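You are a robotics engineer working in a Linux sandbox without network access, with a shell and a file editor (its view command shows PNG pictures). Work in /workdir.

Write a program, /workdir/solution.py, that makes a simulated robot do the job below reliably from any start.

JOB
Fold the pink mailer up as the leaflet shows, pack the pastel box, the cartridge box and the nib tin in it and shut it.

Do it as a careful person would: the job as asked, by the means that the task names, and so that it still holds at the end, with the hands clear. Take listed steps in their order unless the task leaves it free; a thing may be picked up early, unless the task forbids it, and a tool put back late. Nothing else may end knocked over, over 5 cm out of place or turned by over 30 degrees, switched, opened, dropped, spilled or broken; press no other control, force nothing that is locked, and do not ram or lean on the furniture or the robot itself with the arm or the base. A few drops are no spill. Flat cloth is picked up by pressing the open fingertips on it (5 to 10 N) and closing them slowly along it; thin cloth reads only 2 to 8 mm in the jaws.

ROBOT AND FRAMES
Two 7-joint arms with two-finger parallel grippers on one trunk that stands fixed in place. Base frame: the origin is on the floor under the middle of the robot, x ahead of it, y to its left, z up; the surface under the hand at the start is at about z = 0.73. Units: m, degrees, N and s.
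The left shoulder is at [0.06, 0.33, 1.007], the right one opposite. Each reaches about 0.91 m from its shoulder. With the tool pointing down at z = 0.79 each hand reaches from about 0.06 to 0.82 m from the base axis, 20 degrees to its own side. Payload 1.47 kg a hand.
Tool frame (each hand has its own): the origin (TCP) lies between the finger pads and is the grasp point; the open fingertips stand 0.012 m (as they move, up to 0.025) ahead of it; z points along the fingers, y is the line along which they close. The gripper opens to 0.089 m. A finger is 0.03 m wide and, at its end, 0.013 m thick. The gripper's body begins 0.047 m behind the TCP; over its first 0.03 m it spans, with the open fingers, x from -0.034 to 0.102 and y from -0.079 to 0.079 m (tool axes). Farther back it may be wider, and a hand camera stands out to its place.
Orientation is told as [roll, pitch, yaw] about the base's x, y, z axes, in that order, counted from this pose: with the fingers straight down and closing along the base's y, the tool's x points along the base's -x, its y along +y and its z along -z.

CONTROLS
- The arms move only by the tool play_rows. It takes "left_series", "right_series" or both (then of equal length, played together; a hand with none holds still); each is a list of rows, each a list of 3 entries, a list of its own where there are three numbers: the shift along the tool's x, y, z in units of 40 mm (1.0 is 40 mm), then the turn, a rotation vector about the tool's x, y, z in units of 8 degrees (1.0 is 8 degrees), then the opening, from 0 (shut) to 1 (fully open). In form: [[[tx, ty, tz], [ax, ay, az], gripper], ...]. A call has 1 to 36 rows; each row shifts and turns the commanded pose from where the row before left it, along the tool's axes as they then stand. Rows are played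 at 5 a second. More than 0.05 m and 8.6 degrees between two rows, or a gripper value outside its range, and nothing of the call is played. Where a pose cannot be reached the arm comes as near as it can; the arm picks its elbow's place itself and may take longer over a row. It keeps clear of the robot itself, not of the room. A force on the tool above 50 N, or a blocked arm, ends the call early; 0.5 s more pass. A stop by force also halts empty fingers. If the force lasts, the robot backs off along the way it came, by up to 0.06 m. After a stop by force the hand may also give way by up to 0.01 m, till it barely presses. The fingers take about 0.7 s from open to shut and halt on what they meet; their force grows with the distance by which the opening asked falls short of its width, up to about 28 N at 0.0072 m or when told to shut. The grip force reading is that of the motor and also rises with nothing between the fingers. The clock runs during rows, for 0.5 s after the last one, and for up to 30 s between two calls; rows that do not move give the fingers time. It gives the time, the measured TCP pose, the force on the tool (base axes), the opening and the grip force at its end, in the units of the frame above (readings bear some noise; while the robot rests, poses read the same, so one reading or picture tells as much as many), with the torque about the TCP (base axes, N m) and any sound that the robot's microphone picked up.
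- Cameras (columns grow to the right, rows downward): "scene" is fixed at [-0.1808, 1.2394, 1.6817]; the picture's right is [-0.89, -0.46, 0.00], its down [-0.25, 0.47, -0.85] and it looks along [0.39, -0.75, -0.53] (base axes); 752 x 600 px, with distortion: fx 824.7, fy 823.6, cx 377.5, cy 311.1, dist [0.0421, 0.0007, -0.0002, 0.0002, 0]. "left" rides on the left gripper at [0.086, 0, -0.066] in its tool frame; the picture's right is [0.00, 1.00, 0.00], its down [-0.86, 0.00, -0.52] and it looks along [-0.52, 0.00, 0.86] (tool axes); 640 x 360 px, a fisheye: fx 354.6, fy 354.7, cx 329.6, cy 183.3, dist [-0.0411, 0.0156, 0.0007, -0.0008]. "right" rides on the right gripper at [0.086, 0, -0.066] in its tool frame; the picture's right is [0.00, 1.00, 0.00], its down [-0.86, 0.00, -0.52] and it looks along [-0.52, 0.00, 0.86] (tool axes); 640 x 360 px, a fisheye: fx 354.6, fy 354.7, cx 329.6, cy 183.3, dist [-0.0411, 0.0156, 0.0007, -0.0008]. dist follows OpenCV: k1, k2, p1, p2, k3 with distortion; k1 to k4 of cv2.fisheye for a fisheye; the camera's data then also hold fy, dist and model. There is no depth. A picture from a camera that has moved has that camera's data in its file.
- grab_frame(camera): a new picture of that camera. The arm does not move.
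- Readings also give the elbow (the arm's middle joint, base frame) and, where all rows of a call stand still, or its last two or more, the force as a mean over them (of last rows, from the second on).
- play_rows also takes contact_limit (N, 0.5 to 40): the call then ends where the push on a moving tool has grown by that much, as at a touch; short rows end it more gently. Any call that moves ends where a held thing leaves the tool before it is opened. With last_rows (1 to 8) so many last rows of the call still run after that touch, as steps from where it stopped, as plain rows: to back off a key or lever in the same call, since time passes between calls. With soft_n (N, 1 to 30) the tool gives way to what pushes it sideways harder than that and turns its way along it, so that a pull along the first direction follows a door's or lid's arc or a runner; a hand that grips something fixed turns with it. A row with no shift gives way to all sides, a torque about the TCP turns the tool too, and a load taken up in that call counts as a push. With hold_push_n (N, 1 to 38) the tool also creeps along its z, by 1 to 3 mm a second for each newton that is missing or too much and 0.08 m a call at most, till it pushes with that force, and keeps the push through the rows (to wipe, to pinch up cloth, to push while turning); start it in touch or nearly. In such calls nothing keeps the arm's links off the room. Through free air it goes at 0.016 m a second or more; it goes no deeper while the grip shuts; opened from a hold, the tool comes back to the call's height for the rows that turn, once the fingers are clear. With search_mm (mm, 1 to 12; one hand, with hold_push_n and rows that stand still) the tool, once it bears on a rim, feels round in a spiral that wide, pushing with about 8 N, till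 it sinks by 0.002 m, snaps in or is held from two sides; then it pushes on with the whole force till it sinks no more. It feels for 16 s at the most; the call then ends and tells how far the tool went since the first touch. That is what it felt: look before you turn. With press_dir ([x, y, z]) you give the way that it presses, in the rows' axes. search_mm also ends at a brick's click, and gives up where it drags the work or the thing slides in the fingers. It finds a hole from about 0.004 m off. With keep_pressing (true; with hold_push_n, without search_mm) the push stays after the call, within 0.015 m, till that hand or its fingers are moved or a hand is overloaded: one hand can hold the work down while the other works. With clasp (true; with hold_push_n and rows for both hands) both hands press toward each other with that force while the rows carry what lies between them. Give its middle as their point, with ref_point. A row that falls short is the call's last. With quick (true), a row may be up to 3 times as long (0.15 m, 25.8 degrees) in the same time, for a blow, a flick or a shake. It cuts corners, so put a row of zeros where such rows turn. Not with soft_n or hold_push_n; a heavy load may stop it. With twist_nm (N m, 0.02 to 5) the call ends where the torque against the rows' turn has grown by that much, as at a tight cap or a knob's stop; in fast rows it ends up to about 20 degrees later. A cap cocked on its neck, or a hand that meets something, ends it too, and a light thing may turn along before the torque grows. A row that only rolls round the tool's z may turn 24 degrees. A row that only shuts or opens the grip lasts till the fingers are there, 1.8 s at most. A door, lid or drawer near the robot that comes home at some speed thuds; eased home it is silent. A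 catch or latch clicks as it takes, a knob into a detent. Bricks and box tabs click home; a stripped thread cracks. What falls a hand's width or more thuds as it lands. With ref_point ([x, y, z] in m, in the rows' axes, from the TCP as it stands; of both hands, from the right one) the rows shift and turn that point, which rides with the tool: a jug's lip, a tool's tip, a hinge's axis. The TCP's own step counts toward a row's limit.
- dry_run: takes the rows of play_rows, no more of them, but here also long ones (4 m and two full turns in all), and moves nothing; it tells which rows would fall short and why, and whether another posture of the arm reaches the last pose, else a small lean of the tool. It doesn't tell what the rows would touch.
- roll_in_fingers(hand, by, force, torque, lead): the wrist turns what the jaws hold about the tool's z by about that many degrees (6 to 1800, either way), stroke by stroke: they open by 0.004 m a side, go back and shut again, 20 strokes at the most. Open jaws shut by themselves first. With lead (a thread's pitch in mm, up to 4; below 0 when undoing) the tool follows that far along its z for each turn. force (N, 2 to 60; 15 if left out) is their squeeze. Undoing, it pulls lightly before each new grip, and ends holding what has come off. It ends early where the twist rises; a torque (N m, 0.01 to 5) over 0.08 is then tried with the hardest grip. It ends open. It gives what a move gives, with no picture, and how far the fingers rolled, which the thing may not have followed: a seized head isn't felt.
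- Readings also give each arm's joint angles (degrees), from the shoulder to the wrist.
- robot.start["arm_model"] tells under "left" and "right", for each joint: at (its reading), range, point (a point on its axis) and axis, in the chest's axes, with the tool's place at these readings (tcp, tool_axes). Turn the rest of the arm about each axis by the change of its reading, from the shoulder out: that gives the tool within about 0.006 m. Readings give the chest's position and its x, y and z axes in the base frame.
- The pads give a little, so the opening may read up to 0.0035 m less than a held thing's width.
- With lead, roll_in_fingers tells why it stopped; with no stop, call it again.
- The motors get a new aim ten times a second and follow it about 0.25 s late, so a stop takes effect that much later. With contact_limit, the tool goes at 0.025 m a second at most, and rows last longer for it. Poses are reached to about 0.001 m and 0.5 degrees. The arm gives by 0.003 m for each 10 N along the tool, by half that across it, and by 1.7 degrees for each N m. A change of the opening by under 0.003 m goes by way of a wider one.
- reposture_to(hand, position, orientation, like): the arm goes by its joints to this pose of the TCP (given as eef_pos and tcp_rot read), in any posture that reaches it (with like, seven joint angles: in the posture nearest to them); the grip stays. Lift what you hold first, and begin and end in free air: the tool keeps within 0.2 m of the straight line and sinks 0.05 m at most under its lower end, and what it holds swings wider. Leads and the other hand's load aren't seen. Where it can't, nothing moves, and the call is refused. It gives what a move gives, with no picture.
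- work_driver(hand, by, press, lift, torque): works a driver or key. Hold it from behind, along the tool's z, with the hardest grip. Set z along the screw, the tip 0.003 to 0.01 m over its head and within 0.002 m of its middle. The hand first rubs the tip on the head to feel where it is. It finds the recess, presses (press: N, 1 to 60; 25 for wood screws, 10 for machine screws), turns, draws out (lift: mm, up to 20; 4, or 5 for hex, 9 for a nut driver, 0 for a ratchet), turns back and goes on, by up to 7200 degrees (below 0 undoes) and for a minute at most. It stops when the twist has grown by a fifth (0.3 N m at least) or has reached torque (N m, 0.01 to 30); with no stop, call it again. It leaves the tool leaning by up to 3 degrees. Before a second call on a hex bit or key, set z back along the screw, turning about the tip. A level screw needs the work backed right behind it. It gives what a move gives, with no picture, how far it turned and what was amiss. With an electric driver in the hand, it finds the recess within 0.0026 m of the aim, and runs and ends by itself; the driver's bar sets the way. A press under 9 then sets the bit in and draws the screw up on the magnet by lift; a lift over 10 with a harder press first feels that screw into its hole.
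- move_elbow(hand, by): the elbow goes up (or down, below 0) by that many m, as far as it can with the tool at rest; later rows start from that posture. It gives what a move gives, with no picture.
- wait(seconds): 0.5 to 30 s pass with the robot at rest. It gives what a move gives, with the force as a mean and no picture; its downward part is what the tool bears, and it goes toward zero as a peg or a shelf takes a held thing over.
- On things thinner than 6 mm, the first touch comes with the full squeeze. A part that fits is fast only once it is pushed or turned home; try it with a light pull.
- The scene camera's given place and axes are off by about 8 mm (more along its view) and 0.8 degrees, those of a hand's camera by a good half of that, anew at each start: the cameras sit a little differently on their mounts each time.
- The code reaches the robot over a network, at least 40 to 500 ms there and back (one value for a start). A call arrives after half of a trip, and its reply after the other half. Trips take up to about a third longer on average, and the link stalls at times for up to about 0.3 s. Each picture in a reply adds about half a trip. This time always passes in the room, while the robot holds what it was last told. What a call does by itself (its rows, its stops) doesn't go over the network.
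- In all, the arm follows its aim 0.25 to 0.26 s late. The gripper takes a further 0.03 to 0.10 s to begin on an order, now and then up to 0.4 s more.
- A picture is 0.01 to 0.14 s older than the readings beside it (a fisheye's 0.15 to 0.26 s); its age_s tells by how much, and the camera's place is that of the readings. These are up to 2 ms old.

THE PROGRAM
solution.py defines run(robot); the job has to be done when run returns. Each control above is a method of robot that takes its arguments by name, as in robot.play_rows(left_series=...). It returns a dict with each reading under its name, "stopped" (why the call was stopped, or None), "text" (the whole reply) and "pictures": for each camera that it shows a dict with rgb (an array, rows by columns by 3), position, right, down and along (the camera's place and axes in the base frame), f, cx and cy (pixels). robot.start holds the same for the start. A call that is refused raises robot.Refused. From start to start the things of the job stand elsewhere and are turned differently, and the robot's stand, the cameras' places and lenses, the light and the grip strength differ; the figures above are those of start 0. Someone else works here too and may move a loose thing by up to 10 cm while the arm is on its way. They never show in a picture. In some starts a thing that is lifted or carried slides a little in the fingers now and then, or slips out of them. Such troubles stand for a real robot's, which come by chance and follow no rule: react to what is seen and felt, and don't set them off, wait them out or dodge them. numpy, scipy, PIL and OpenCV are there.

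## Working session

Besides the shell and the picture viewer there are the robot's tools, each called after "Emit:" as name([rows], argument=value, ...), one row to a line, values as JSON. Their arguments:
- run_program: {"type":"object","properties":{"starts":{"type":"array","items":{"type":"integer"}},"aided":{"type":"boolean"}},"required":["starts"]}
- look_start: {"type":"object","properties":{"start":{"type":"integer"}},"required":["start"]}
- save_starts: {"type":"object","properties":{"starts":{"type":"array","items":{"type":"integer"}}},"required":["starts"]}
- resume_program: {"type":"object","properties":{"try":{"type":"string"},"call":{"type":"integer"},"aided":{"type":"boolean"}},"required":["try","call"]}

Start 0 reads:
time: 0.0
left_eef_pos: [0.4225, 0.1888, 1.0441]
left_tcp_rot: [0.0, 0.0, 0.0]
left_contact_force: [0.1, -1.3, -0.2]
left_moment: [-0.06, 0.01, -0.02]
left_finger_gap: 0.0887
left_finger_force: 0.0
left_joint angles: [38.9, -18.2, -15.2, 122.0, -4.8, 75.6, -154.3]
left_elbow: [0.0363, 0.3706, 1.3033]
right_eef_pos: [0.5347, -0.1796, 0.9766]
right_tcp_rot: [0.0, 0.0, 0.1]
right_contact_force: [0.5, 0.3, -0.2]
right_moment: [0.0, -0.01, 0.01]
right_finger_gap: 0.089
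right_finger_force: 0.0
right_joint angles: [-55.8, 38.8, 91.7, 106.8, -39.8, 78.0, -133.8]
right_elbow: [0.2051, -0.4527, 1.2348]
chest position: [-0.0001, -0.0, 1.007]
chest axes: [[1.0, 0.0004, 0.0], [-0.0004, 1.0, 0.0], [0.0, 0.0, 1.0]]
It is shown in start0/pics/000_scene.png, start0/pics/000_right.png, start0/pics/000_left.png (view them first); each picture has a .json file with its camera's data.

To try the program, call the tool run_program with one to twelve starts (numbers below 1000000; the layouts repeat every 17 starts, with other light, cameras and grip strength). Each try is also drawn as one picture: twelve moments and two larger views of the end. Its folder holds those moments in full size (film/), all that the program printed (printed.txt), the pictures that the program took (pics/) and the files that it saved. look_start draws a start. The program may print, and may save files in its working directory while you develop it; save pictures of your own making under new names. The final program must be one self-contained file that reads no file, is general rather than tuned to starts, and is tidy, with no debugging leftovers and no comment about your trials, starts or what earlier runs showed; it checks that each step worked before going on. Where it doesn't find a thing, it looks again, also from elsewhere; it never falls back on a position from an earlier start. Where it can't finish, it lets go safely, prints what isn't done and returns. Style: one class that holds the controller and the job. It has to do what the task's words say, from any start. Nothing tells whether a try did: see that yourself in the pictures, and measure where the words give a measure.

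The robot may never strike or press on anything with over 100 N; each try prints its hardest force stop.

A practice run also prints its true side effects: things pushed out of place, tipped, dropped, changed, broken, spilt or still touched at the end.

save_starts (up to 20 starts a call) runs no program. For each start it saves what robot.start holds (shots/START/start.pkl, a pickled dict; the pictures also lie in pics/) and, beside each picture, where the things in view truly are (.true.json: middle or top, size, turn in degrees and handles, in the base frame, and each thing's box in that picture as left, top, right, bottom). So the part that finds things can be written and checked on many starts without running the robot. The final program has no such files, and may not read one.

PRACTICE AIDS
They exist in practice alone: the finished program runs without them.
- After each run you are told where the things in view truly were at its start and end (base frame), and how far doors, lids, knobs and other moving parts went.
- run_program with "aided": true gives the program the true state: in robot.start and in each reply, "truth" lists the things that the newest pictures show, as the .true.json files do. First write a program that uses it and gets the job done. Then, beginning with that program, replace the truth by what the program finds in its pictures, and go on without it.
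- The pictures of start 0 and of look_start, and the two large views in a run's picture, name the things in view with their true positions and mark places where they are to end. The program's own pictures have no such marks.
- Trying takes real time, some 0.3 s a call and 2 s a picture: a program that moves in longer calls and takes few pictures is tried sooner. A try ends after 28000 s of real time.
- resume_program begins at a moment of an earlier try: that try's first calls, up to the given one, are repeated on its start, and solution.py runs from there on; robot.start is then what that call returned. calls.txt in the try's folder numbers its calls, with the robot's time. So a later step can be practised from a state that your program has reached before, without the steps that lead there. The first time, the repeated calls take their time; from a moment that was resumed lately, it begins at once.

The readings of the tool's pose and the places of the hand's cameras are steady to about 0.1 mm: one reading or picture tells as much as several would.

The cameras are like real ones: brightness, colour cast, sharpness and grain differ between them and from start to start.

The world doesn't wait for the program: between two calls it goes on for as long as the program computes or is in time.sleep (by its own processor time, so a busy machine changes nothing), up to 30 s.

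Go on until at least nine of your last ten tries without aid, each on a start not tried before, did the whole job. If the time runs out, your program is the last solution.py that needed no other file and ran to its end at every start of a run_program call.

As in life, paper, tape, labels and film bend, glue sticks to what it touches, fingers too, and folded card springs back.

```bash
cd /workdir; ls -laR . | head -50; cat start0/pics/*.json; nproc; free -g
```

```text
.:
total 16
drwxr-xr-x  4 agent agent 4096 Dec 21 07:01 .
drwxr-xr-x 22 root  root  4096 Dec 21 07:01 ..
drwxr-xr-x  2 agent agent 4096 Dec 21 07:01 pics
drwxr-xr-x  3 agent agent 4096 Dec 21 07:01 start0

./pics:
total 8
drwxr-xr-x 2 agent agent 4096 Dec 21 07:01 .
drwxr-xr-x 4 agent agent 4096 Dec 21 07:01 ..

./start0:
total 12
drwxr-xr-x 3 agent agent 4096 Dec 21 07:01 .
drwxr-xr-x 4 agent agent 4096 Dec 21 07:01 ..
drwxr-xr-x 2 agent agent 4096 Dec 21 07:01 pics

./start0/pics:
total 1236
drwxr-xr-x 2 agent agent   4096 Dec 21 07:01 .
drwxr-xr-x 3 agent agent   4096 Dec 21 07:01 ..
-rw-r--r-- 1 agent agent    270 Jan  1  1970 000_left.json
-rw-r--r-- 1 agent agent 310525 Jan  1  1970 000_left.png
-rw-r--r-- 1 agent agent    273 Jan  1  1970 000_right.json
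-rw-r--r-- 1 agent agent 300781 Jan  1  1970 000_right.png
-rw-r--r-- 1 agent agent    274 Jan  1  1970 000_scene.json
-rw-r--r-- 1 agent agent 630666 Jan  1  1970 000_scene.png
{"position": [0.3359, 0.189, 1.1104], "right": [0.0001, 1.0, -0.0009], "down": [0.8564, 0.0003, 0.5162], "along": [0.5162, -0.0008, -0.8564], "f": 354.6, "cx": 329.6, "cy": 183.3, "fy": 354.7, "dist": [-0.0411, 0.0156, 0.0007, -0.0008], "model": "fisheye", "age_s": 0.2}{"position": [0.4482, -0.1799, 1.0426], "right": [-0.0001, 1.0, -0.001], "down": [0.8566, 0.0005, 0.516], "along": [0.5161, -0.0008, -0.8566], "f": 354.6, "cx": 329.6, "cy": 183.3, "fy": 354.7, "dist": [-0.0411, 0.0156, 0.0007, -0.0008], "model": "fisheye", "age_s": 0.187}{"position": [-0.1808, 1.2394, 1.6817], "right": [-0.886, -0.4637, 0.0], "down": [-0.2457, 0.4696, -0.848], "along": [0.3932, -0.7513, -0.53], "f": 824.7, "cx": 377.5, "cy": 311.1, "fy": 823.6, "dist": [0.0421, 0.0007, -0.0002, 0.0002, 0], "model": "radial", "age_s": 0.079}2
               total        used        free      shared  buff/cache   available
Mem:               3           0           3           0           0           3
Swap:              0           0           0
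```

View /workdir/start0/pics/000_scene.png

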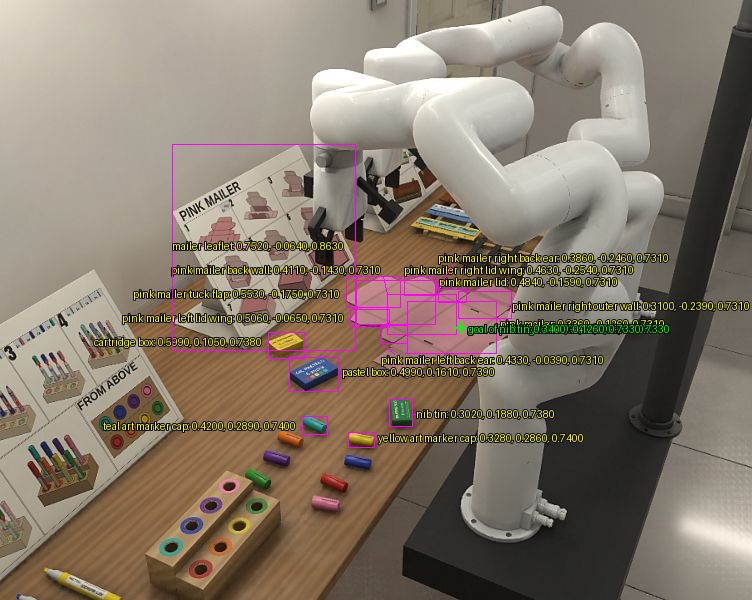

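View /workdir/start0/pics/000_right.png

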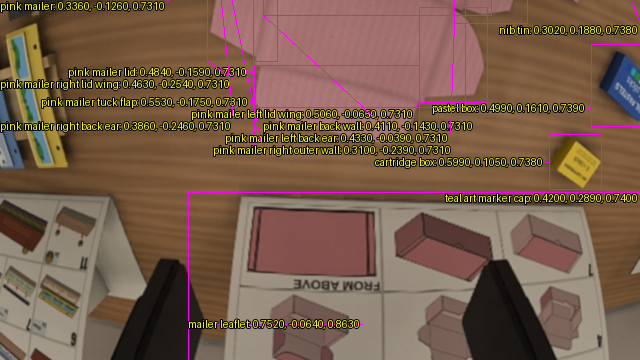

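View /workdir/start0/pics/000_left.png

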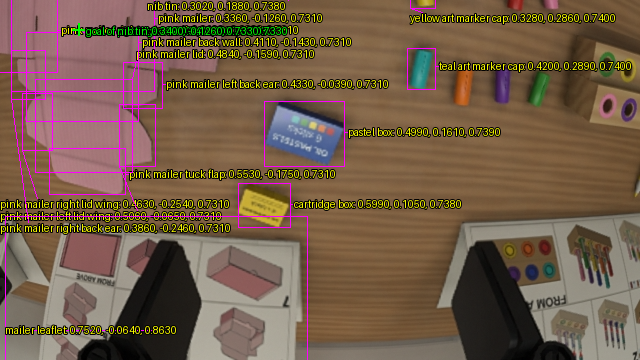

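Emit:
save_starts(starts=[0,1,2,3,4,5,6,7,8,9,10,11,12,13,14,15,16])

```text
shots/0: start.pkl, pics/000_scene.true.json, pics/000_right.true.json, pics/000_left.true.json
shots/1: start.pkl, pics/000_scene.true.json, pics/000_right.true.json, pics/000_left.true.json
shots/2: start.pkl, pics/000_scene.true.json, pics/000_right.true.json, pics/000_left.true.json
shots/3: start.pkl, pics/000_scene.true.json, pics/000_right.true.json, pics/000_left.true.json
shots/4: start.pkl, pics/000_scene.true.json, pics/000_right.true.json, pics/000_left.true.json
shots/5: start.pkl, pics/000_scene.true.json, pics/000_right.true.json, pics/000_left.true.json
shots/6: start.pkl, pics/000_scene.true.json, pics/000_right.true.json, pics/000_left.true.json
shots/7: start.pkl, pics/000_scene.true.json, pics/000_right.true.json, pics/000_left.true.json
shots/8: start.pkl, pics/000_scene.true.json, pics/000_right.true.json, pics/000_left.true.json
shots/9: start.pkl, pics/000_scene.true.json, pics/000_right.true.json, pics/000_left.true.json
shots/10: start.pkl, pics/000_scene.true.json, pics/000_right.true.json, pics/000_left.true.json
shots/11: start.pkl, pics/000_scene.true.json, pics/000_right.true.json, pics/000_left.true.json
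shots/12: start.pkl, pics/000_scene.true.json, pics/000_right.true.json, pics/000_left.true.json
shots/13: start.pkl, pics/000_scene.true.json, pics/000_right.true.json, pics/000_left.true.json
shots/14: start.pkl, pics/000_scene.true.json, pics/000_right.true.json, pics/000_left.true.json
shots/15: start.pkl, pics/000_scene.true.json, pics/000_right.true.json, pics/000_left.true.json
shots/16: start.pkl, pics/000_scene.true.json, pics/000_right.true.json, pics/000_left.true.json
```

```bash
cd /workdir; cat shots/0/pics/000_scene.true.json; echo; python3 -c "
import pickle
d=pickle.load(open('shots/0/start.pkl','rb'))
for k,v in d.items():
    if k=='pictures':
        for c,p in v.items(): print(c,{a:(b.shape if hasattr(b,'shape') else b) for a,b in p.items()})
    else: print(k,':',v)
"; pip list 2>/dev/null; python3 --version
```

```text
{"time_s": 0.0, "things": [{"name": "pink mailer", "centre": [0.336, -0.126, 0.731], "size": [0.176, 0.098, 0.003], "yaw": -103.0, "tilt": 0, "foot_top_z": [0.73, 0.733], "box": [407, 301, 496, 353]}, {"name": "pastel box", "centre": [0.499, 0.161, 0.739], "size": [0.078, 0.05, 0.018], "yaw": -111.0, "tilt": 0, "foot_top_z": [0.73, 0.748], "box": [289, 357, 338, 391]}, {"name": "pink mailer inside", "top": [0.34, -0.126, 0.733], "size": [0.132, 0.071], "yaw": -103.0}, {"name": "cartridge box", "centre": [0.599, 0.105, 0.738], "size": [0.058, 0.04, 0.017], "yaw": -114.0, "tilt": 0, "foot_top_z": [0.73, 0.747], "box": [268, 332, 304, 358]}, {"name": "nib tin", "centre": [0.302, 0.188, 0.738], "size": [0.06, 0.036, 0.017], "yaw": -58.0, "tilt": 0, "foot_top_z": [0.73, 0.747], "box": [389, 399, 412, 426]}, {"name": "pink mailer tuck flap", "centre": [0.553, -0.175, 0.731], "handles": [[0.569, -0.179, 0.731]], "moves": "turns", "axis":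 [-0.22, -0.97, 0.0], "pivot": [0.53, -0.17, 0.731], "now": -0.0, "shut_open": [90.0, 0.0], "box": [346, 276, 400, 307]}, {"name": "pink mailer lid", "centre": [0.484, -0.159, 0.731], "moves": "turns", "axis": [-0.22, -0.97, 0.0], "pivot": [0.438, -0.149, 0.731], "now": -0.0, "shut_open": [90.0, 0.0], "box": [356, 280, 435, 324]}, {"name": "pink mailer right lid wing", "centre": [0.463, -0.254, 0.731], "handles": [[0.468, -0.274, 0.731]], "moves": "turns", "axis": [-0.97, 0.22, 0.0], "pivot": [0.465, -0.234, 0.731], "now": 0.0, "shut_open": [90.0, 0.0], "box": [404, 276, 436, 295]}, {"name": "pink mailer left lid wing", "centre": [0.506, -0.065, 0.731], "handles": [[0.519, -0.05, 0.731]], "moves": "turns", "axis": [0.97, -0.22, 0.0], "pivot": [0.5, -0.084, 0.731], "now": 0.0, "shut_open": [90.0, 0.0], "box": [350, 309, 389, 327]}, {"name": "pink mailer back wall", "centre": [0.411, -0.143, 0.731], "moves": "turns", "axis": [-0.22, -0.97, 0.0], "pivot": [0.384, -0.136, 0.731], "now": -0.0, "shut_open": [90.0, 0.0], "box": [387, 294, 456, 334]}, {"name": "mailer leaflet", "centre": [0.752, -0.064, 0.863], "size": [0.42, 0.193, 0.265], "yaw": -92.0, "tilt": 0, "foot_top_z": [0.73, 0.995], "box": [172, 144, 355, 350]}, {"name": "pink mailer right back ear", "centre": [0.386, -0.246, 0.731], "handles": [[0.379, -0.26, 0.731]], "moves": "turns", "axis": [-0.97, 0.22, 0.0], "pivot": [0.393, -0.226, 0.731], "now": 0.0, "shut_open": [90.0, 0.0], "box": [438, 289, 466, 302]}, {"name": "pink mailer left back ear", "centre": [0.433, -0.039, 0.731], "handles": [[0.433, -0.023, 0.731]], "moves": "turns", "axis": [0.97, -0.22, 0.0], "pivot": [0.431, -0.06, 0.731], "now": 0.0, "shut_open": [90.0, 0.0], "box": [381, 325, 407, 343]}, {"name": "teal art marker cap", "centre": [0.42, 0.289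, 0.74], "size": [0.018, 0.019, 0.042], "yaw": 82.0, "tilt": 90, "foot_top_z": [0.73, 0.749], "box": [302, 416, 327, 434]}, {"name": "yellow art marker cap", "centre": [0.328, 0.286, 0.74], "size": [0.018, 0.019, 0.042], "yaw": 102.0, "tilt": 90, "foot_top_z": [0.73, 0.749], "box": [348, 432, 374, 447]}, {"name": "pink mailer right outer wall", "centre": [0.31, -0.239, 0.731], "moves": "turns", "axis": [-0.97, 0.22, 0.0], "pivot": [0.317, -0.212, 0.731], "now": -0.0, "shut_open": [90.0, 0.0], "box": [458, 291, 511, 318]}]}
stopped : None
text : time: 0.0
left_eef_pos: [0.4225, 0.1888, 1.0441]
left_tcp_rot: [0.0, 0.0, 0.0]
left_contact_force: [0.1, -1.3, -0.2]
left_moment: [-0.06, 0.01, -0.02]
left_finger_gap: 0.0887
left_finger_force: 0.0
left_joint angles: [38.9, -18.2, -15.2, 122.0, -4.8, 75.6, -154.3]
left_elbow: [0.0363, 0.3706, 1.3033]
right_eef_pos: [0.5347, -0.1796, 0.9766]
right_tcp_rot: [0.0, 0.0, 0.1]
right_contact_force: [0.5, 0.3, -0.2]
right_moment: [0.0, -0.01, 0.01]
right_finger_gap: 0.089
right_finger_force: 0.0
right_joint angles: [-55.8, 38.8, 91.7, 106.8, -39.8, 78.0, -133.8]
right_elbow: [0.2051, -0.4527, 1.2348]
chest position: [-0.0001, -0.0, 1.007]
chest axes: [[1.0, 0.0004, 0.0], [-0.0004, 1.0, 0.0], [0.0, 0.0, 1.0]]
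time : 0.0
left_eef_pos : [0.4225, 0.1888, 1.0441]
left_tcp_rot : [0.0, 0.0, 0.0]
left_contact_force : [0.1, -1.3, -0.2]
left_moment : [-0.06, 0.01, -0.02]
left_finger_gap : 0.0887
left_finger_force : 0.0
left_joint angles : [38.9, -18.2, -15.2, 122.0, -4.8, 75.6, -154.3]
left_elbow : [0.0363, 0.3706, 1.3033]
right_eef_pos : [0.5347, -0.1796, 0.9766]
right_tcp_rot : [0.0, 0.0, 0.1]
right_contact_force : [0.5, 0.3, -0.2]
right_moment : [0.0, -0.01, 0.01]
right_finger_gap : 0.089
right_finger_force : 0.0
right_joint angles : [-55.8, 38.8, 91.7, 106.8, -39.8, 78.0, -133.8]
right_elbow : [0.2051, -0.4527, 1.2348]
chest position : [-0.0001, -0.0, 1.007]
chest axes : [[1.0, 0.0004, 0.0], [-0.0004, 1.0, 0.0], [0.0, 0.0, 1.0]]
scene {'position': (3,), 'right': (3,), 'down': (3,), 'along': (3,), 'f': 824.7, 'cx': 377.5, 'cy': 311.1, 'fy': 823.6, 'dist': (5,), 'model': 'radial', 'age_s': 0.079, 'rgb': (600, 752, 3)}
right {'position': (3,), 'right': (3,), 'down': (3,), 'along': (3,), 'f': 354.6, 'cx': 329.6, 'cy': 183.3, 'fy': 354.7, 'dist': (4,), 'model': 'fisheye', 'age_s': 0.187, 'rgb': (360, 640, 3)}
left {'position': (3,), 'right': (3,), 'down': (3,), 'along': (3,), 'f': 354.6, 'cx': 329.6, 'cy': 183.3, 'fy': 354.7, 'dist': (4,), 'model': 'fisheye', 'age_s': 0.2, 'rgb': (360, 640, 3)}
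arm_model : {'left': {'at': [38.93, -18.18, -15.18, 122.02, -4.84, 75.62, -154.29], 'range': [[-175.0, 175.0], [-116.0, 118.0], [-175.0, 175.0], [-3.0, 181.0], [-175.0, 175.0], [-95.0, 178.0], [-175.0, 175.0]], 'point': [[0.06, 0.33, 0.0], [0.06, 0.33, 0.0], [-0.0111, 0.3874, 0.2784], [0.035, 0.3679, 0.2942], [0.3541, 0.2217, 0.2839], [0.3541, 0.2217, 0.2839], [0.4226, 0.1888, 0.1869]], 'axis': [[0.0, 0.0, -1.0], [0.6284, 0.7779, 0.0], [0.2427, -0.1961, -0.9501], [0.4129, 0.9071, -0.0817], [-0.873, 0.4198, 0.2484], [0.4334, 0.9012, 0.0], [0.0, 0.0, 1.0]], 'slides': [False, False, False, False, False, False, False], 'tcp': [0.4226, 0.1888, 0.0371], 'tool_axes': [[-1.0, -0.0005, 0.0], [-0.0005, 1.0, 0.0], [0.0, 0.0, -1.0]]}, 'right': {'at': [-55.76, 38.84, 91.74, 106.83, -39.85, 78.05, -133.76], 'range': [[-175.0, 175.0], [-116.0, 118.0], [-175.0, 175.0], [-3.0, 181.0], [-175.0, 175.0], [-95.0, 178.0], [-175.0, 175.0]], 'point': [[0.06, -0.33, 0.0], [0.06, -0.33, 0.0], [0.1634, -0.4819, 0.2282], [0.2061, -0.4513, 0.2292], [0.482, -0.2346, 0.2165], [0.482, -0.2346, 0.2165], [0.5345, -0.1797, 0.1194]], 'axis': [[0.0, 0.0, 1.0], [0.8267, 0.5626, 0.0], [0.3528, -0.5184, 0.7789], [-0.4632, 0.6266, 0.6268], [0.6761, 0.7071, -0.2072], [-0.7228, 0.6911, 0.0], [-0.0001, -0.0001, -1.0]], 'slides': [False, False, False, False, False, False, False], 'tcp': [0.5345, -0.1797, -0.0304], 'tool_axes': [[-1.0, -0.0008, 0.0001], [-0.0008, 1.0, -0.0001], [-0.0001, -0.0001, -1.0]]}}
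Python 3.13.15
```

```bash
cd /workdir; python3 -c "
import json,glob
for s in range(17):
    th={}
    for c in ['scene','left','right']:
        for t in json.load(open(f'shots/{s}/pics/000_{c}.true.json'))['things']:
            th[t['name']]=t
    print('== start',s)
    for n in ['pink mailer','pink mailer inside','pastel box','cartridge box','nib tin','mailer leaflet']:
        if n in th:
            t=th[n]; print('  ',n,t.get('centre',t.get('top')),t['size'],t['yaw'])
    print('   others:',[n for n in th if 'pink mailer' not in n and n not in ['pastel box','cartridge box','nib tin','mailer leaflet']])
    print('   parts:',[n[12:] for n in th if 'pink mailer' in n])
"; python3 -c "
import cv2,scipy,numpy,PIL;print(cv2.__version__,scipy.__version__,numpy.__version__,PIL.__version__)
import importlib
for m in ['mujoco','matplotlib','torch','sklearn','skimage','numba']:
    try: importlib.import_module(m); print(m,'ok')
    except Exception as e: print(m,'no')
"; which gcc g++ cc; ls shots/0/pics
```

```text
== start 0
   pink mailer [0.336, -0.126, 0.731] [0.176, 0.098, 0.003] -103.0
   pink mailer inside [0.34, -0.126, 0.733] [0.132, 0.071] -103.0
   pastel box [0.499, 0.161, 0.739] [0.078, 0.05, 0.018] -111.0
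   cartridge box [0.599, 0.105, 0.738] [0.058, 0.04, 0.017] -114.0
   nib tin [0.302, 0.188, 0.738] [0.06, 0.036, 0.017] -58.0
   mailer leaflet [0.752, -0.064, 0.863] [0.42, 0.193, 0.265] -92.0
   others: ['teal art marker cap', 'yellow art marker cap']
   parts: ['', 'inside', 'tuck flap', 'lid', 'right lid wing', 'left lid wing', 'back wall', 'right back ear', 'left back ear', 'right outer wall']
== start 1
   pink mailer [0.638, -0.341, 0.731] [0.176, 0.098, 0.003] -170.0
   pink mailer inside [0.639, -0.345, 0.733] [0.132, 0.071] -170.0
   pastel box [0.448, 0.005, 0.739] [0.078, 0.05, 0.018] 169.0
   cartridge box [0.75, -0.038, 0.738] [0.058, 0.04, 0.017] -73.0
   nib tin [0.592, -0.019, 0.738] [0.06, 0.036, 0.017] -21.0
   others: ['yellow art marker cap', 'blue art marker cap', 'teal art marker cap', 'red art marker cap', 'orange art marker cap', 'purple art marker cap', 'pink art marker cap', 'green art marker cap']
   parts: ['', 'inside', 'right inner wall', 'right wall top', 'right outer wall']
== start 2
   pink mailer [0.591, -0.082, 0.731] [0.176, 0.098, 0.003] 137.0
   pink mailer inside [0.588, -0.085, 0.733] [0.132, 0.071] 137.0
   pastel box [0.474, 0.207, 0.739] [0.078, 0.05, 0.018] 110.0
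   cartridge box [0.796, 0.192, 0.738] [0.058, 0.04, 0.017] 98.0
   nib tin [0.591, 0.153, 0.738] [0.06, 0.036, 0.017] 88.0
   others: []
   parts: ['', 'inside', 'right lid wing', 'right back ear', 'lid', 'back wall', 'tuck flap', 'right outer wall', 'right wall top', 'right inner wall', 'left lid wing', 'left back ear', 'right front ear']
== start 3
   pink mailer [0.592, -0.103, 0.732] [0.176, 0.098, 0.003] 139.0
   pink mailer inside [0.59, -0.106, 0.734] [0.132, 0.071] 139.0
   pastel box [0.47, 0.104, 0.739] [0.078, 0.05, 0.018] -73.0
   cartridge box [0.673, -0.003, 0.738] [0.058, 0.04, 0.017] 89.0
   nib tin [0.614, 0.153, 0.738] [0.06, 0.036, 0.017] 45.0
   others: ['yellow art marker cap', 'blue art marker cap', 'teal art marker cap']
   parts: ['', 'inside', 'lid', 'right lid wing', 'tuck flap', 'back wall', 'right back ear', 'left lid wing', 'left back ear', 'right outer wall']
== start 4
   pink mailer [0.539, -0.137, 0.731] [0.176, 0.098, 0.003] -76.0
   pink mailer inside [0.543, -0.136, 0.733] [0.132, 0.071] -76.0
   pastel box [0.48, 0.156, 0.739] [0.078, 0.05, 0.018] 63.0
   cartridge box [0.624, 0.083, 0.738] [0.058, 0.04, 0.017] -16.0
   nib tin [0.734, 0.051, 0.738] [0.06, 0.036, 0.017] -31.0
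   others: ['yellow art marker cap', 'blue art marker cap', 'teal art marker cap', 'orange art marker cap', 'red art marker cap', 'purple art marker cap', 'pink art marker cap', 'green art marker cap']
   parts: ['', 'inside', 'left inner wall', 'left wall top', 'front wall']
== start 5
   pink mailer [0.637, -0.206, 0.733] [0.176, 0.098, 0.003] -112.0
   pink mailer inside [0.641, -0.208, 0.734] [0.132, 0.071] -112.0
   pastel box [0.519, 0.044, 0.739] [0.078, 0.05, 0.018] 146.0
   cartridge box [0.692, 0.157, 0.738] [0.058, 0.04, 0.017] 72.0
   nib tin [0.61, 0.038, 0.738] [0.06, 0.036, 0.017] 89.0
   others: ['yellow art marker cap', 'blue art marker cap', 'red art marker cap', 'teal art marker cap', 'pink art marker cap', 'orange art marker cap']
   parts: ['', 'inside', 'right front ear', 'front wall', 'right outer wall', 'right wall top', 'right inner wall']
== start 6
   pink mailer [0.61, -0.076, 0.731] [0.176, 0.098, 0.003] 153.0
   pink mailer inside [0.609, -0.079, 0.733] [0.132, 0.071] 153.0
   pastel box [0.48, 0.108, 0.739] [0.078, 0.05, 0.018] -24.0
   cartridge box [0.742, 0.166, 0.738] [0.058, 0.04, 0.017] -146.0
   nib tin [0.595, 0.11, 0.738] [0.06, 0.036, 0.017] 103.0
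   others: ['yellow art marker cap', 'blue art marker cap', 'teal art marker cap', 'red art marker cap', 'orange art marker cap', 'purple art marker cap']
   parts: ['', 'inside', 'right lid wing', 'right back ear', 'right outer wall', 'right wall top', 'lid']
== start 7
   pink mailer [0.437, -0.103, 0.731] [0.176, 0.098, 0.003] 153.0
   pink mailer inside [0.435, -0.107, 0.733] [0.132, 0.071] 153.0
   pastel box [0.569, 0.239, 0.739] [0.078, 0.05, 0.018] -79.0
   cartridge box [0.627, 0.059, 0.738] [0.058, 0.04, 0.017] 164.0
   nib tin [0.417, 0.169, 0.738] [0.06, 0.036, 0.017] -126.0
   others: ['teal art marker cap', 'orange art marker cap', 'yellow art marker cap', 'purple art marker cap', 'blue art marker cap']
   parts: ['', 'inside', 'back wall', 'left back ear', 'left outer wall', 'lid', 'front wall', 'left lid wing']
== start 8
   pink mailer [0.353, -0.044, 0.731] [0.176, 0.098, 0.003] -135.0
   pink mailer inside [0.356, -0.047, 0.733] [0.132, 0.071] -135.0
   pastel box [0.279, 0.113, 0.739] [0.078, 0.05, 0.018] 154.0
   cartridge box [0.433, 0.189, 0.738] [0.058, 0.04, 0.017] 19.0
   nib tin [0.573, 0.104, 0.738] [0.06, 0.036, 0.017] 36.0
   others: ['teal art marker cap']
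   parts: ['', 'inside', 'lid', 'back wall', 'right lid wing', 'tuck flap', 'right back ear', 'left lid wing', 'left back ear', 'right outer wall', 'right wall top', 'left outer wall']
== start 9
   pink mailer [0.509, -0.265, 0.731] [0.176, 0.098, 0.003] -62.0
   pink mailer inside [0.512, -0.263, 0.733] [0.132, 0.071] -62.0
   pastel box [0.488, 0.055, 0.739] [0.078, 0.05, 0.018] -98.0
   cartridge box [0.724, 0.031, 0.738] [0.058, 0.04, 0.017] -136.0
   nib tin [0.567, 0.03, 0.738] [0.06, 0.036, 0.017] -179.0
   others: []
   parts: ['', 'inside', 'front wall', 'right front ear', 'left front ear', 'right outer wall', 'left outer wall', 'right wall top', 'left wall top', 'back wall', 'right inner wall', 'left inner wall', 'right back ear']
== start 10
   pink mailer [0.561, -0.242, 0.731] [0.176, 0.098, 0.003] -81.0
   pink mailer inside [0.565, -0.241, 0.733] [0.132, 0.071] -81.0
   pastel box [0.435, -0.066, 0.739] [0.078, 0.05, 0.018] 110.0
   cartridge box [0.487, 0.033, 0.738] [0.058, 0.04, 0.017] 105.0
   nib tin [0.597, 0.026, 0.738] [0.06, 0.036, 0.017] 0.0
   others: ['yellow art marker cap', 'blue art marker cap', 'teal art marker cap', 'red art marker cap']
   parts: ['', 'inside', 'front wall', 'left front ear', 'right front ear', 'left outer wall', 'left inner wall', 'left wall top', 'right outer wall']
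== start 11
   pink mailer [0.565, -0.285, 0.731] [0.176, 0.098, 0.003] -150.0
   pink mailer inside [0.567, -0.288, 0.733] [0.132, 0.071] -150.0
   pastel box [0.51, 0.044, 0.739] [0.078, 0.05, 0.018] -164.0
   cartridge box [0.517, -0.088, 0.738] [0.058, 0.04, 0.017] -128.0
   nib tin [0.68, 0.137, 0.738] [0.06, 0.036, 0.017] 74.0
   others: ['album spacer', 'spacer rest']
   parts: ['', 'inside', 'right back ear', 'right wall top', 'right outer wall', 'right inner wall', 'right lid wing', 'right front ear']
== start 12
   pink mailer [0.452, -0.256, 0.731] [0.176, 0.098, 0.003] -102.0
   pink mailer inside [0.456, -0.257, 0.733] [0.132, 0.071] -102.0
   pastel box [0.571, 0.018, 0.739] [0.078, 0.05, 0.018] -86.0
   cartridge box [0.664, -0.066, 0.738] [0.058, 0.04, 0.017] 124.0
   nib tin [0.645, 0.114, 0.738] [0.06, 0.036, 0.017] -45.0
   others: ['yellow art marker cap', 'teal art marker cap', 'blue art marker cap']
   parts: ['', 'inside', 'right outer wall', 'right wall top', 'right inner wall', 'right back ear', 'right front ear', 'back wall', 'right lid wing', 'front wall']
== start 13
   pink mailer [0.56, -0.286, 0.731] [0.176, 0.098, 0.003] -166.0
   pink mailer inside [0.561, -0.289, 0.733] [0.132, 0.071] -166.0
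   pastel box [0.414, -0.02, 0.739] [0.078, 0.05, 0.018] -45.0
   cartridge box [0.725, 0.021, 0.738] [0.058, 0.04, 0.017] -134.0
   nib tin [0.526, 0.037, 0.738] [0.06, 0.036, 0.017] -84.0
   others: ['yellow art marker cap', 'teal art marker cap']
   parts: ['', 'inside', 'right back ear', 'right outer wall', 'right wall top', 'right inner wall', 'back wall', 'right lid wing', 'right front ear', 'lid', 'front wall']
== start 14
   pink mailer [0.468, -0.264, 0.731] [0.176, 0.098, 0.003] -63.0
   pink mailer inside [0.471, -0.262, 0.733] [0.132, 0.071] -63.0
   pastel box [0.477, 0.057, 0.739] [0.078, 0.05, 0.018] -98.0
   cartridge box [0.57, -0.007, 0.738] [0.058, 0.04, 0.017] 43.0
   nib tin [0.672, -0.023, 0.738] [0.06, 0.036, 0.017] -162.0
   others: ['yellow art marker cap']
   parts: ['', 'inside', 'right outer wall', 'front wall', 'back wall', 'right front ear', 'right back ear', 'right wall top', 'right inner wall', 'lid', 'left outer wall', 'right lid wing']
== start 15
   pink mailer [0.474, -0.134, 0.731] [0.176, 0.098, 0.003] -18.0
   pink mailer inside [0.475, -0.13, 0.733] [0.132, 0.071] -18.0
   pastel box [0.407, 0.253, 0.739] [0.078, 0.05, 0.018] 125.0
   cartridge box [0.408, 0.164, 0.738] [0.058, 0.04, 0.017] -15.0
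   nib tin [0.527, 0.145, 0.738] [0.06, 0.036, 0.017] -148.0
   others: []
   parts: ['', 'inside', 'back wall', 'front wall', 'left outer wall', 'right outer wall', 'left back ear', 'right back ear', 'left front ear', 'right front ear', 'left wall top', 'right wall top', 'lid']
== start 16
   pink mailer [0.555, -0.184, 0.733] [0.176, 0.098, 0.003] 45.0
   pink mailer inside [0.552, -0.181, 0.734] [0.132, 0.071] 45.0
   pastel box [0.329, 0.118, 0.739] [0.078, 0.05, 0.018] 135.0
   cartridge box [0.324, -0.17, 0.738] [0.058, 0.04, 0.017] 38.0
   nib tin [0.509, 0.168, 0.738] [0.06, 0.036, 0.017] 154.0
   others: ['teal art marker cap', 'yellow art marker cap', 'orange art marker cap', 'album spacer']
   parts: ['', 'inside', 'left wall top', 'left inner wall', 'left outer wall', 'left front ear', 'left back ear', 'front wall', 'left lid wing']
4.12.0 1.16.1 2.3.5 12.3.0
mujoco ok
matplotlib no
torch no
sklearn no
skimage no
numba no
000_left.json
000_left.png
000_left.true.json
000_right.json
000_right.png
000_right.true.json
000_scene.json
000_scene.png
000_scene.true.jsonwhich: no gcc in (/usr/local/sbin:/usr/local/bin:/usr/sbin:/usr/bin:/sbin:/bin)
which: no g++ in (/usr/local/sbin:/usr/local/bin:/usr/sbin:/usr/bin:/sbin:/bin)
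which: no cc in (/usr/local/sbin:/usr/local/bin:/usr/sbin:/usr/bin:/sbin:/bin)
```

```bash
cd /workdir; mkdir -p v; python3 -c "
import cv2,numpy as np
for k,rng in enumerate([range(0,6),range(6,12),range(12,17)]):
    ims=[]
    for s in rng:
        im=cv2.imread(f'shots/{s}/pics/000_scene.png')
        im=im[60:560,:]
        im=cv2.resize(im,(660,439),interpolation=cv2.INTER_AREA)
        cv2.putText(im,str(s),(5,25),0,1,(0,0,255),2)
        ims.append(im)
    while len(ims)<6: ims.append(np.zeros_like(ims[0]))
    cv2.imwrite(f'v/scenes{k}.png',np.vstack([np.hstack(ims[i:i+3]) for i in (0,3)]))
"
```

```text
(no output)
```

View /workdir/v/scenes0.png

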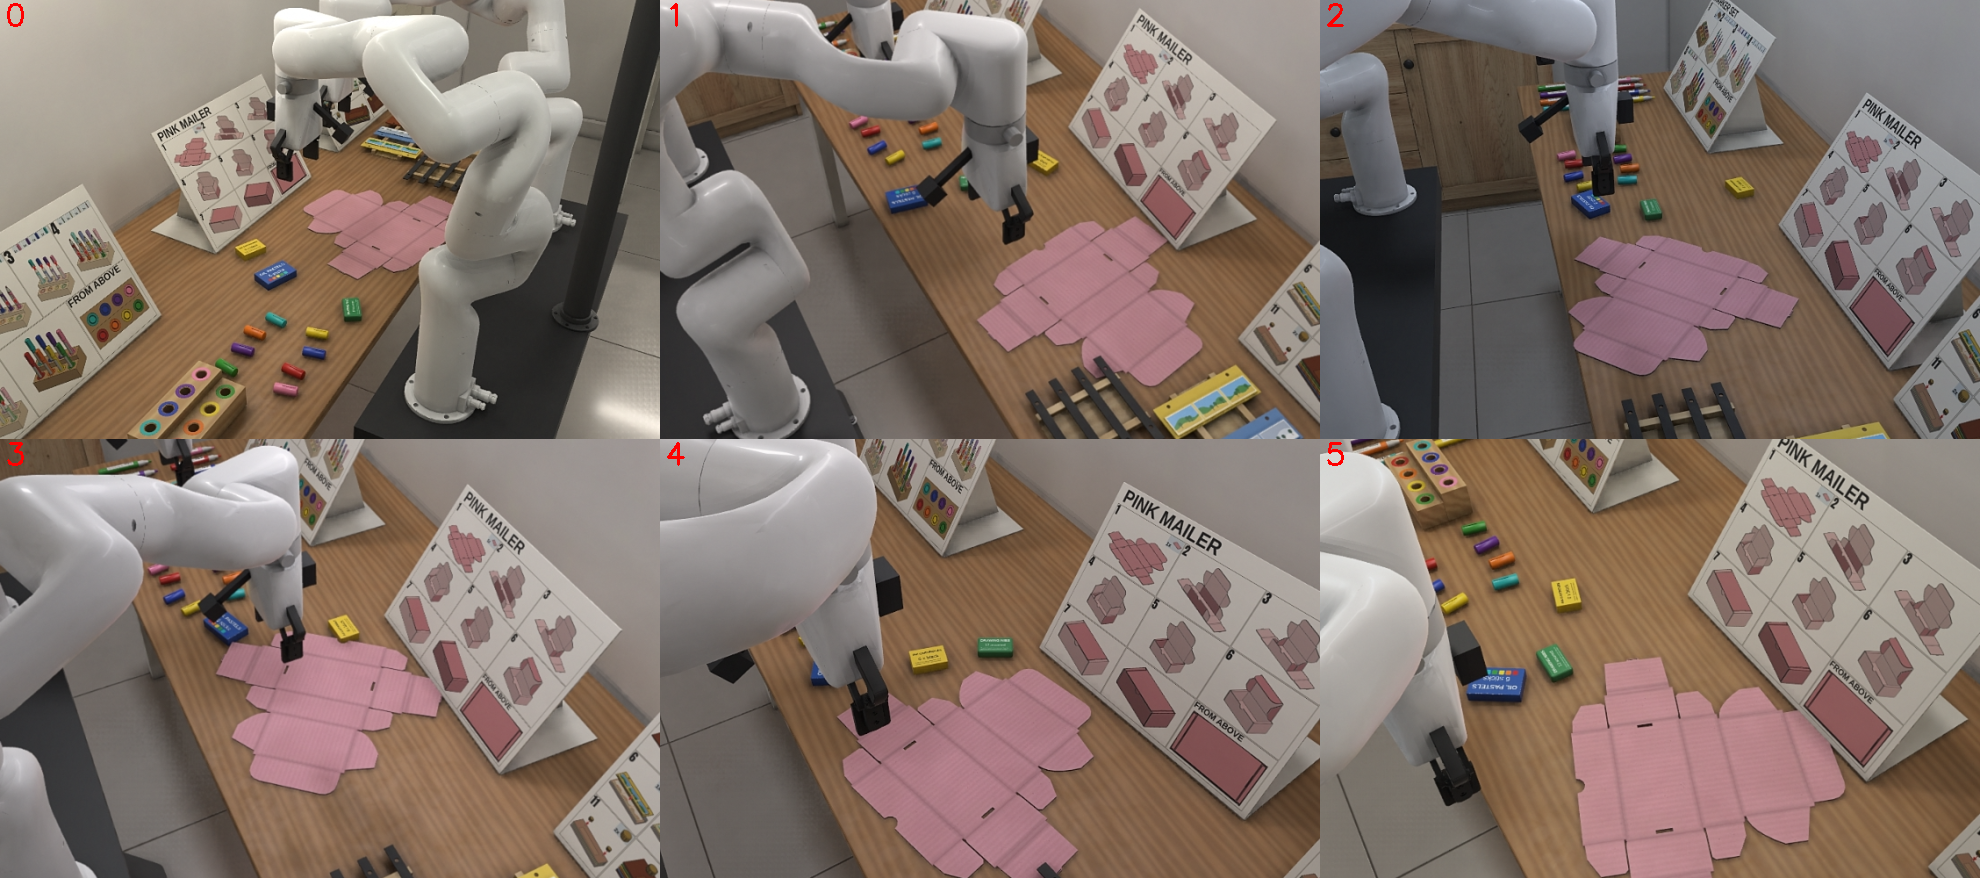

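View /workdir/v/scenes1.png

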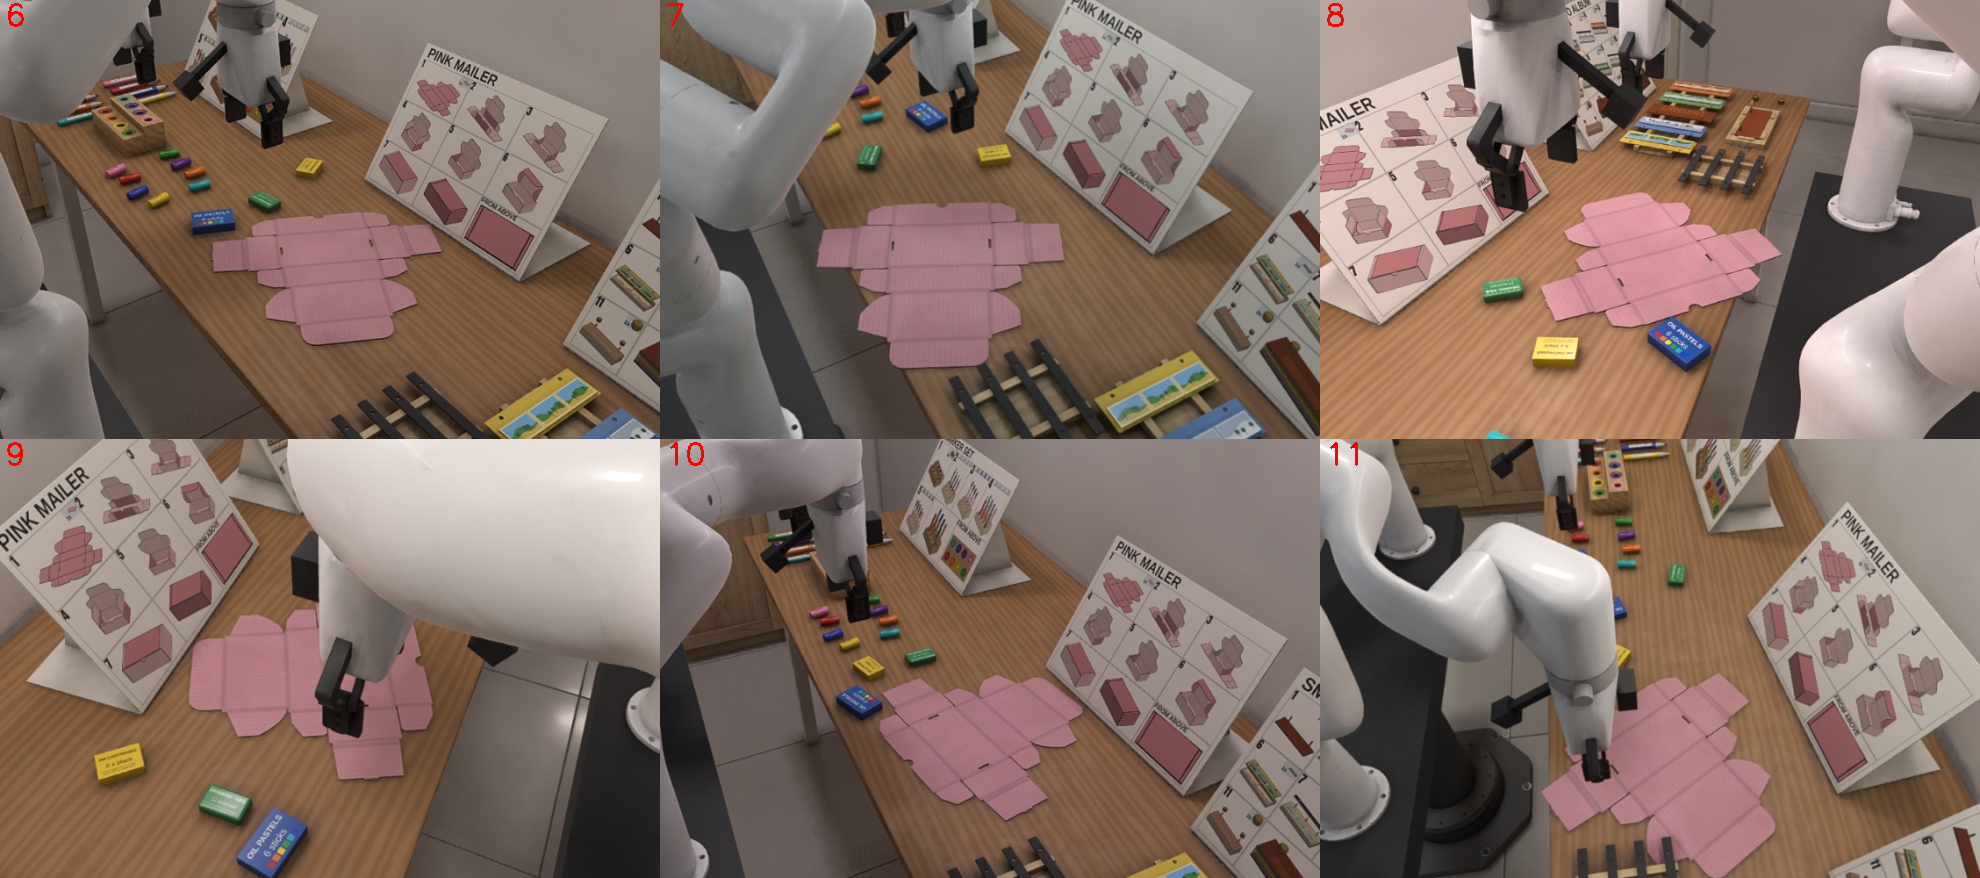

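View /workdir/v/scenes2.png

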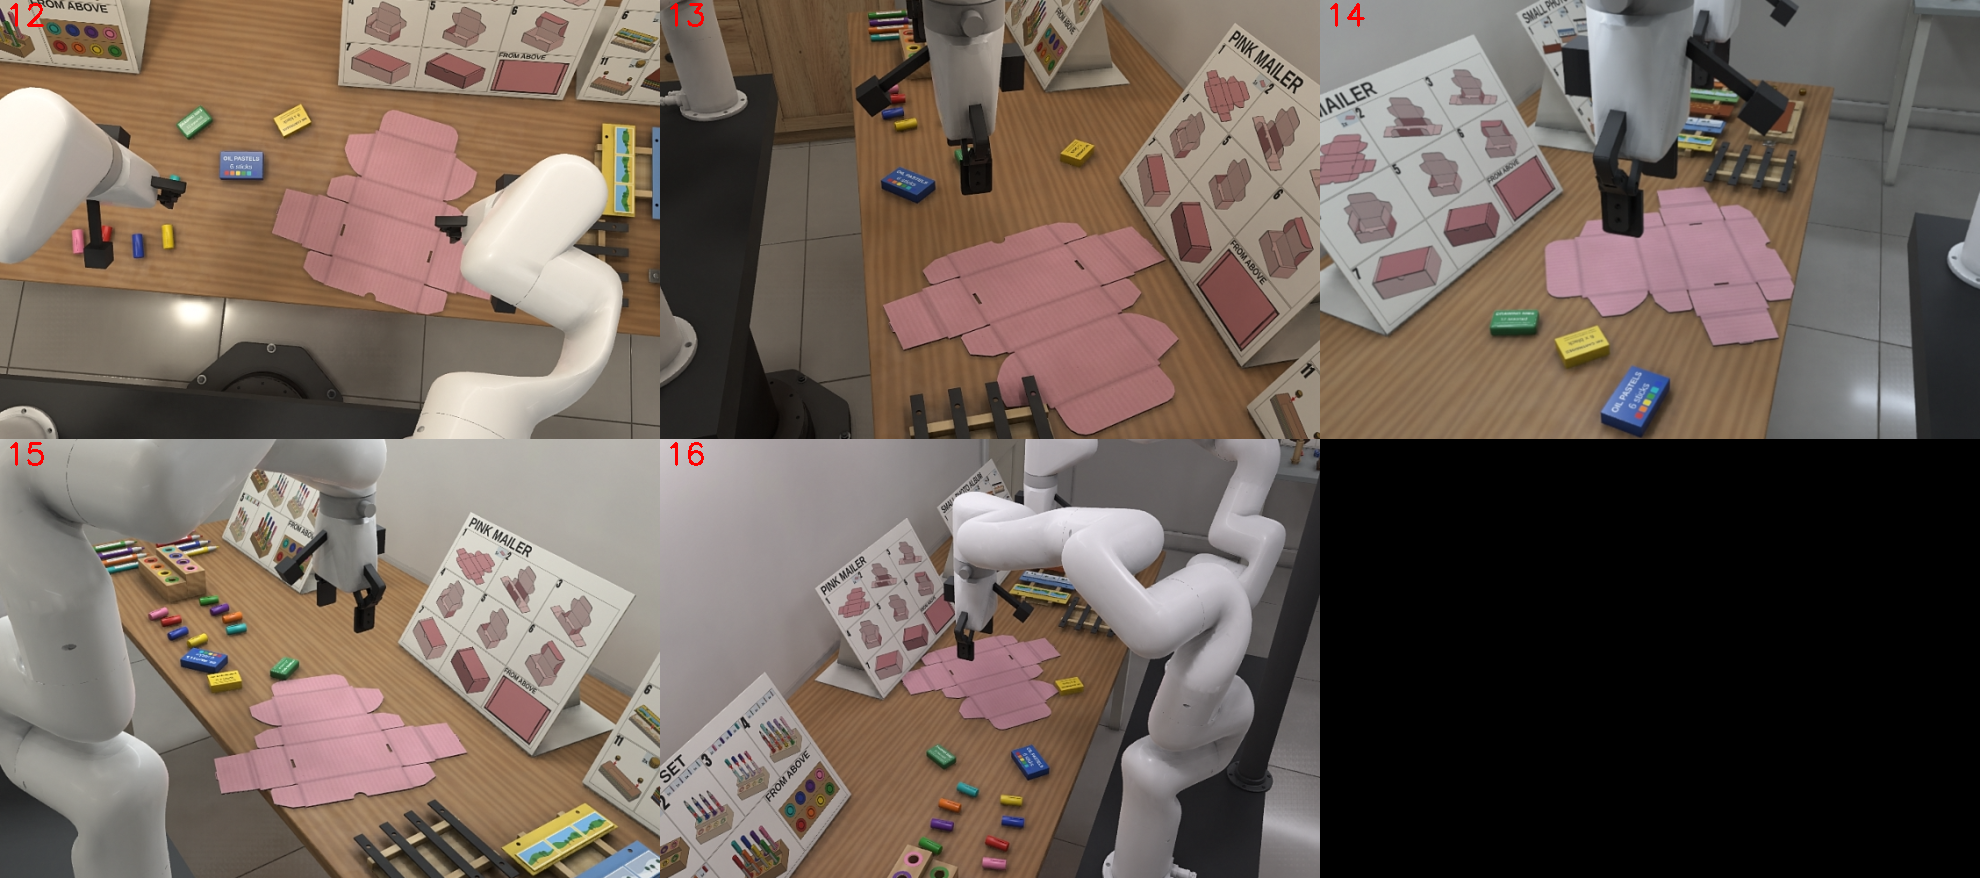

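```bash
cd /workdir; cat > geo0.py <<'E'
import json,numpy as np,collections
acc=collections.defaultdict(lambda: collections.defaultdict(list))
for s in range(17):
    th={}
    for c in ['scene','left','right']:
        for t in json.load(open(f'shots/{s}/pics/000_{c}.true.json'))['things']:
            th[t['name']]=t
    m=th['pink mailer']; a=np.radians(m['yaw']); R=np.array([[np.cos(a),-np.sin(a),0],[np.sin(a),np.cos(a),0],[0,0,1]])
    o=np.array(m['centre']); o[2]=0.73
    for n,t in th.items():
        if 'pink mailer ' in n:
            for k in ['centre','pivot','top']:
                if k in t: acc[n][k].append(R.T@(np.array(t[k])-o)*1000)
            if 'handles' in t: acc[n]['h'].append(R.T@(np.array(t['handles'][0])-o)*1000)
            if 'axis' in t: acc[n]['axis'].append(R.T@np.array(t['axis'])); acc[n]['so'].append(t['shut_open']); acc[n]['now'].append([t['now']])
np.set_printoptions(precision=1,suppress=True)
for n in sorted(acc):
    print(n[12:],len(acc[n]['centre']),{k:np.mean(v,0) for k,v in acc[n].items() if len(v)})
E
python3 geo0.py
python3 -c "
import cv2,numpy as np
im=cv2.imread('shots/5/pics/000_scene.png')
cv2.imwrite('v/a.png',cv2.resize(im[30:470,400:752],None,fx=3,fy=3,interpolation=cv2.INTER_CUBIC))
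"
```

```text
back wall 10 {'centre': array([-0.2, 76.7,  1.1]), 'pivot': array([-0.2, 49. ,  1.1]), 'axis': array([ 1., -0.,  0.]), 'so': array([90.,  0.]), 'now': array([0.1])}
front wall 10 {'centre': array([  0.2, -76.1,   1.6]), 'pivot': array([ -0.1, -48.9,   1.5]), 'axis': array([-1.,  0.,  0.]), 'so': array([90.,  0.]), 'now': array([0.])}
inside 0 {'top': array([-0.2,  3.9,  3.2])}
left back ear 7 {'centre': array([-106.3,   75. ,    1.3]), 'pivot': array([-85.1,  77.3,   1.3]), 'h': array([-122.2,   71. ,    1.3]), 'axis': array([-0.,  1., -0.]), 'so': array([90.,  0.]), 'now': array([0.1])}
left front ear 4 {'centre': array([-106. ,  -75.3,    2. ]), 'pivot': array([-84.7, -77.3,   2. ]), 'h': array([-122. ,  -71.5,    2. ]), 'axis': array([-0.,  1., -0.]), 'so': array([90.,  0.]), 'now': array([-0.])}
left inner wall 4 {'centre': array([-176.8,   -0. ,    1.5]), 'pivot': array([-150.1,   -0.1,    1.5]), 'h': array([-196.4,   -0.5,    1.5]), 'axis': array([-0.,  1., -0.]), 'so': array([90.,  0.]), 'now': array([0.1])}
left lid wing 6 {'centre': array([-97.2, 151.7,   1.3]), 'pivot': array([-77.6, 149.8,   1.2]), 'h': array([-115.3,  161.3,    1.3]), 'axis': array([-0.,  1.,  0.]), 'so': array([90.,  0.]), 'now': array([0.1])}
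left outer wall 7 {'centre': array([-116.2,   -0.2,    1.3]), 'pivot': array([-88.5,  -0.1,   1.3]), 'axis': array([-0.,  1., -0.]), 'so': array([90.,  0.]), 'now': array([-0.])}
left wall top 5 {'centre': array([-146.8,   -0.3,    1.4]), 'pivot': array([-143.2,   -0.1,    1.4]), 'axis': array([-0.,  1., -0.]), 'so': array([90.,  0.]), 'now': array([-0.])}
lid 9 {'centre': array([ -0.3, 151.5,   1.1]), 'pivot': array([ -0.2, 104. ,   1.1]), 'axis': array([ 1., -0.,  0.]), 'so': array([90.,  0.]), 'now': array([0.])}
right back ear 11 {'centre': array([105.9,  75.1,   1.1]), 'pivot': array([84.9, 77.1,  1.1]), 'h': array([121.9,  71.1,   1.1]), 'axis': array([-0., -1.,  0.]), 'so': array([90.,  0.]), 'now': array([0.])}
right front ear 9 {'centre': array([106. , -75.2,   1.1]), 'pivot': array([ 84.8, -77.4,   1.1]), 'h': array([121.8, -71.5,   1.1]), 'axis': array([-0., -1.,  0.]), 'so': array([90.,  0.]), 'now': array([0.1])}
right inner wall 8 {'centre': array([176.7,  -0.3,   1.1]), 'pivot': array([150.1,  -0.3,   1.1]), 'h': array([196.3,  -0.4,   1.1]), 'axis': array([-0., -1.,  0.]), 'so': array([90.,  0.]), 'now': array([0.])}
right lid wing 9 {'centre': array([ 96.8, 151.7,   1.1]), 'pivot': array([ 77. , 149.5,   1.1]), 'h': array([115.1, 161.1,   1.1]), 'axis': array([-0., -1.,  0.]), 'so': array([90.,  0.]), 'now': array([0.])}
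right outer wall 14 {'centre': array([116. ,  -0.2,   1.2]), 'pivot': array([88.2, -0.2,  1.2]), 'axis': array([-0., -1.,  0.]), 'so': array([90.,  0.]), 'now': array([0.1])}
right wall top 11 {'centre': array([146.9,  -0.3,   1.1]), 'pivot': array([143.2,  -0.4,   1.1]), 'axis': array([-0., -1.,  0.]), 'so': array([90.,  0.]), 'now': array([0.])}
tuck flap 4 {'centre': array([ -0.1, 222.7,   1.3]), 'pivot': array([  0.2, 198.5,   1.3]), 'h': array([ -0.1, 239. ,   1.3]), 'axis': array([ 1., -0.,  0.]), 'so': array([90.,  0.]), 'now': array([0.])}
```

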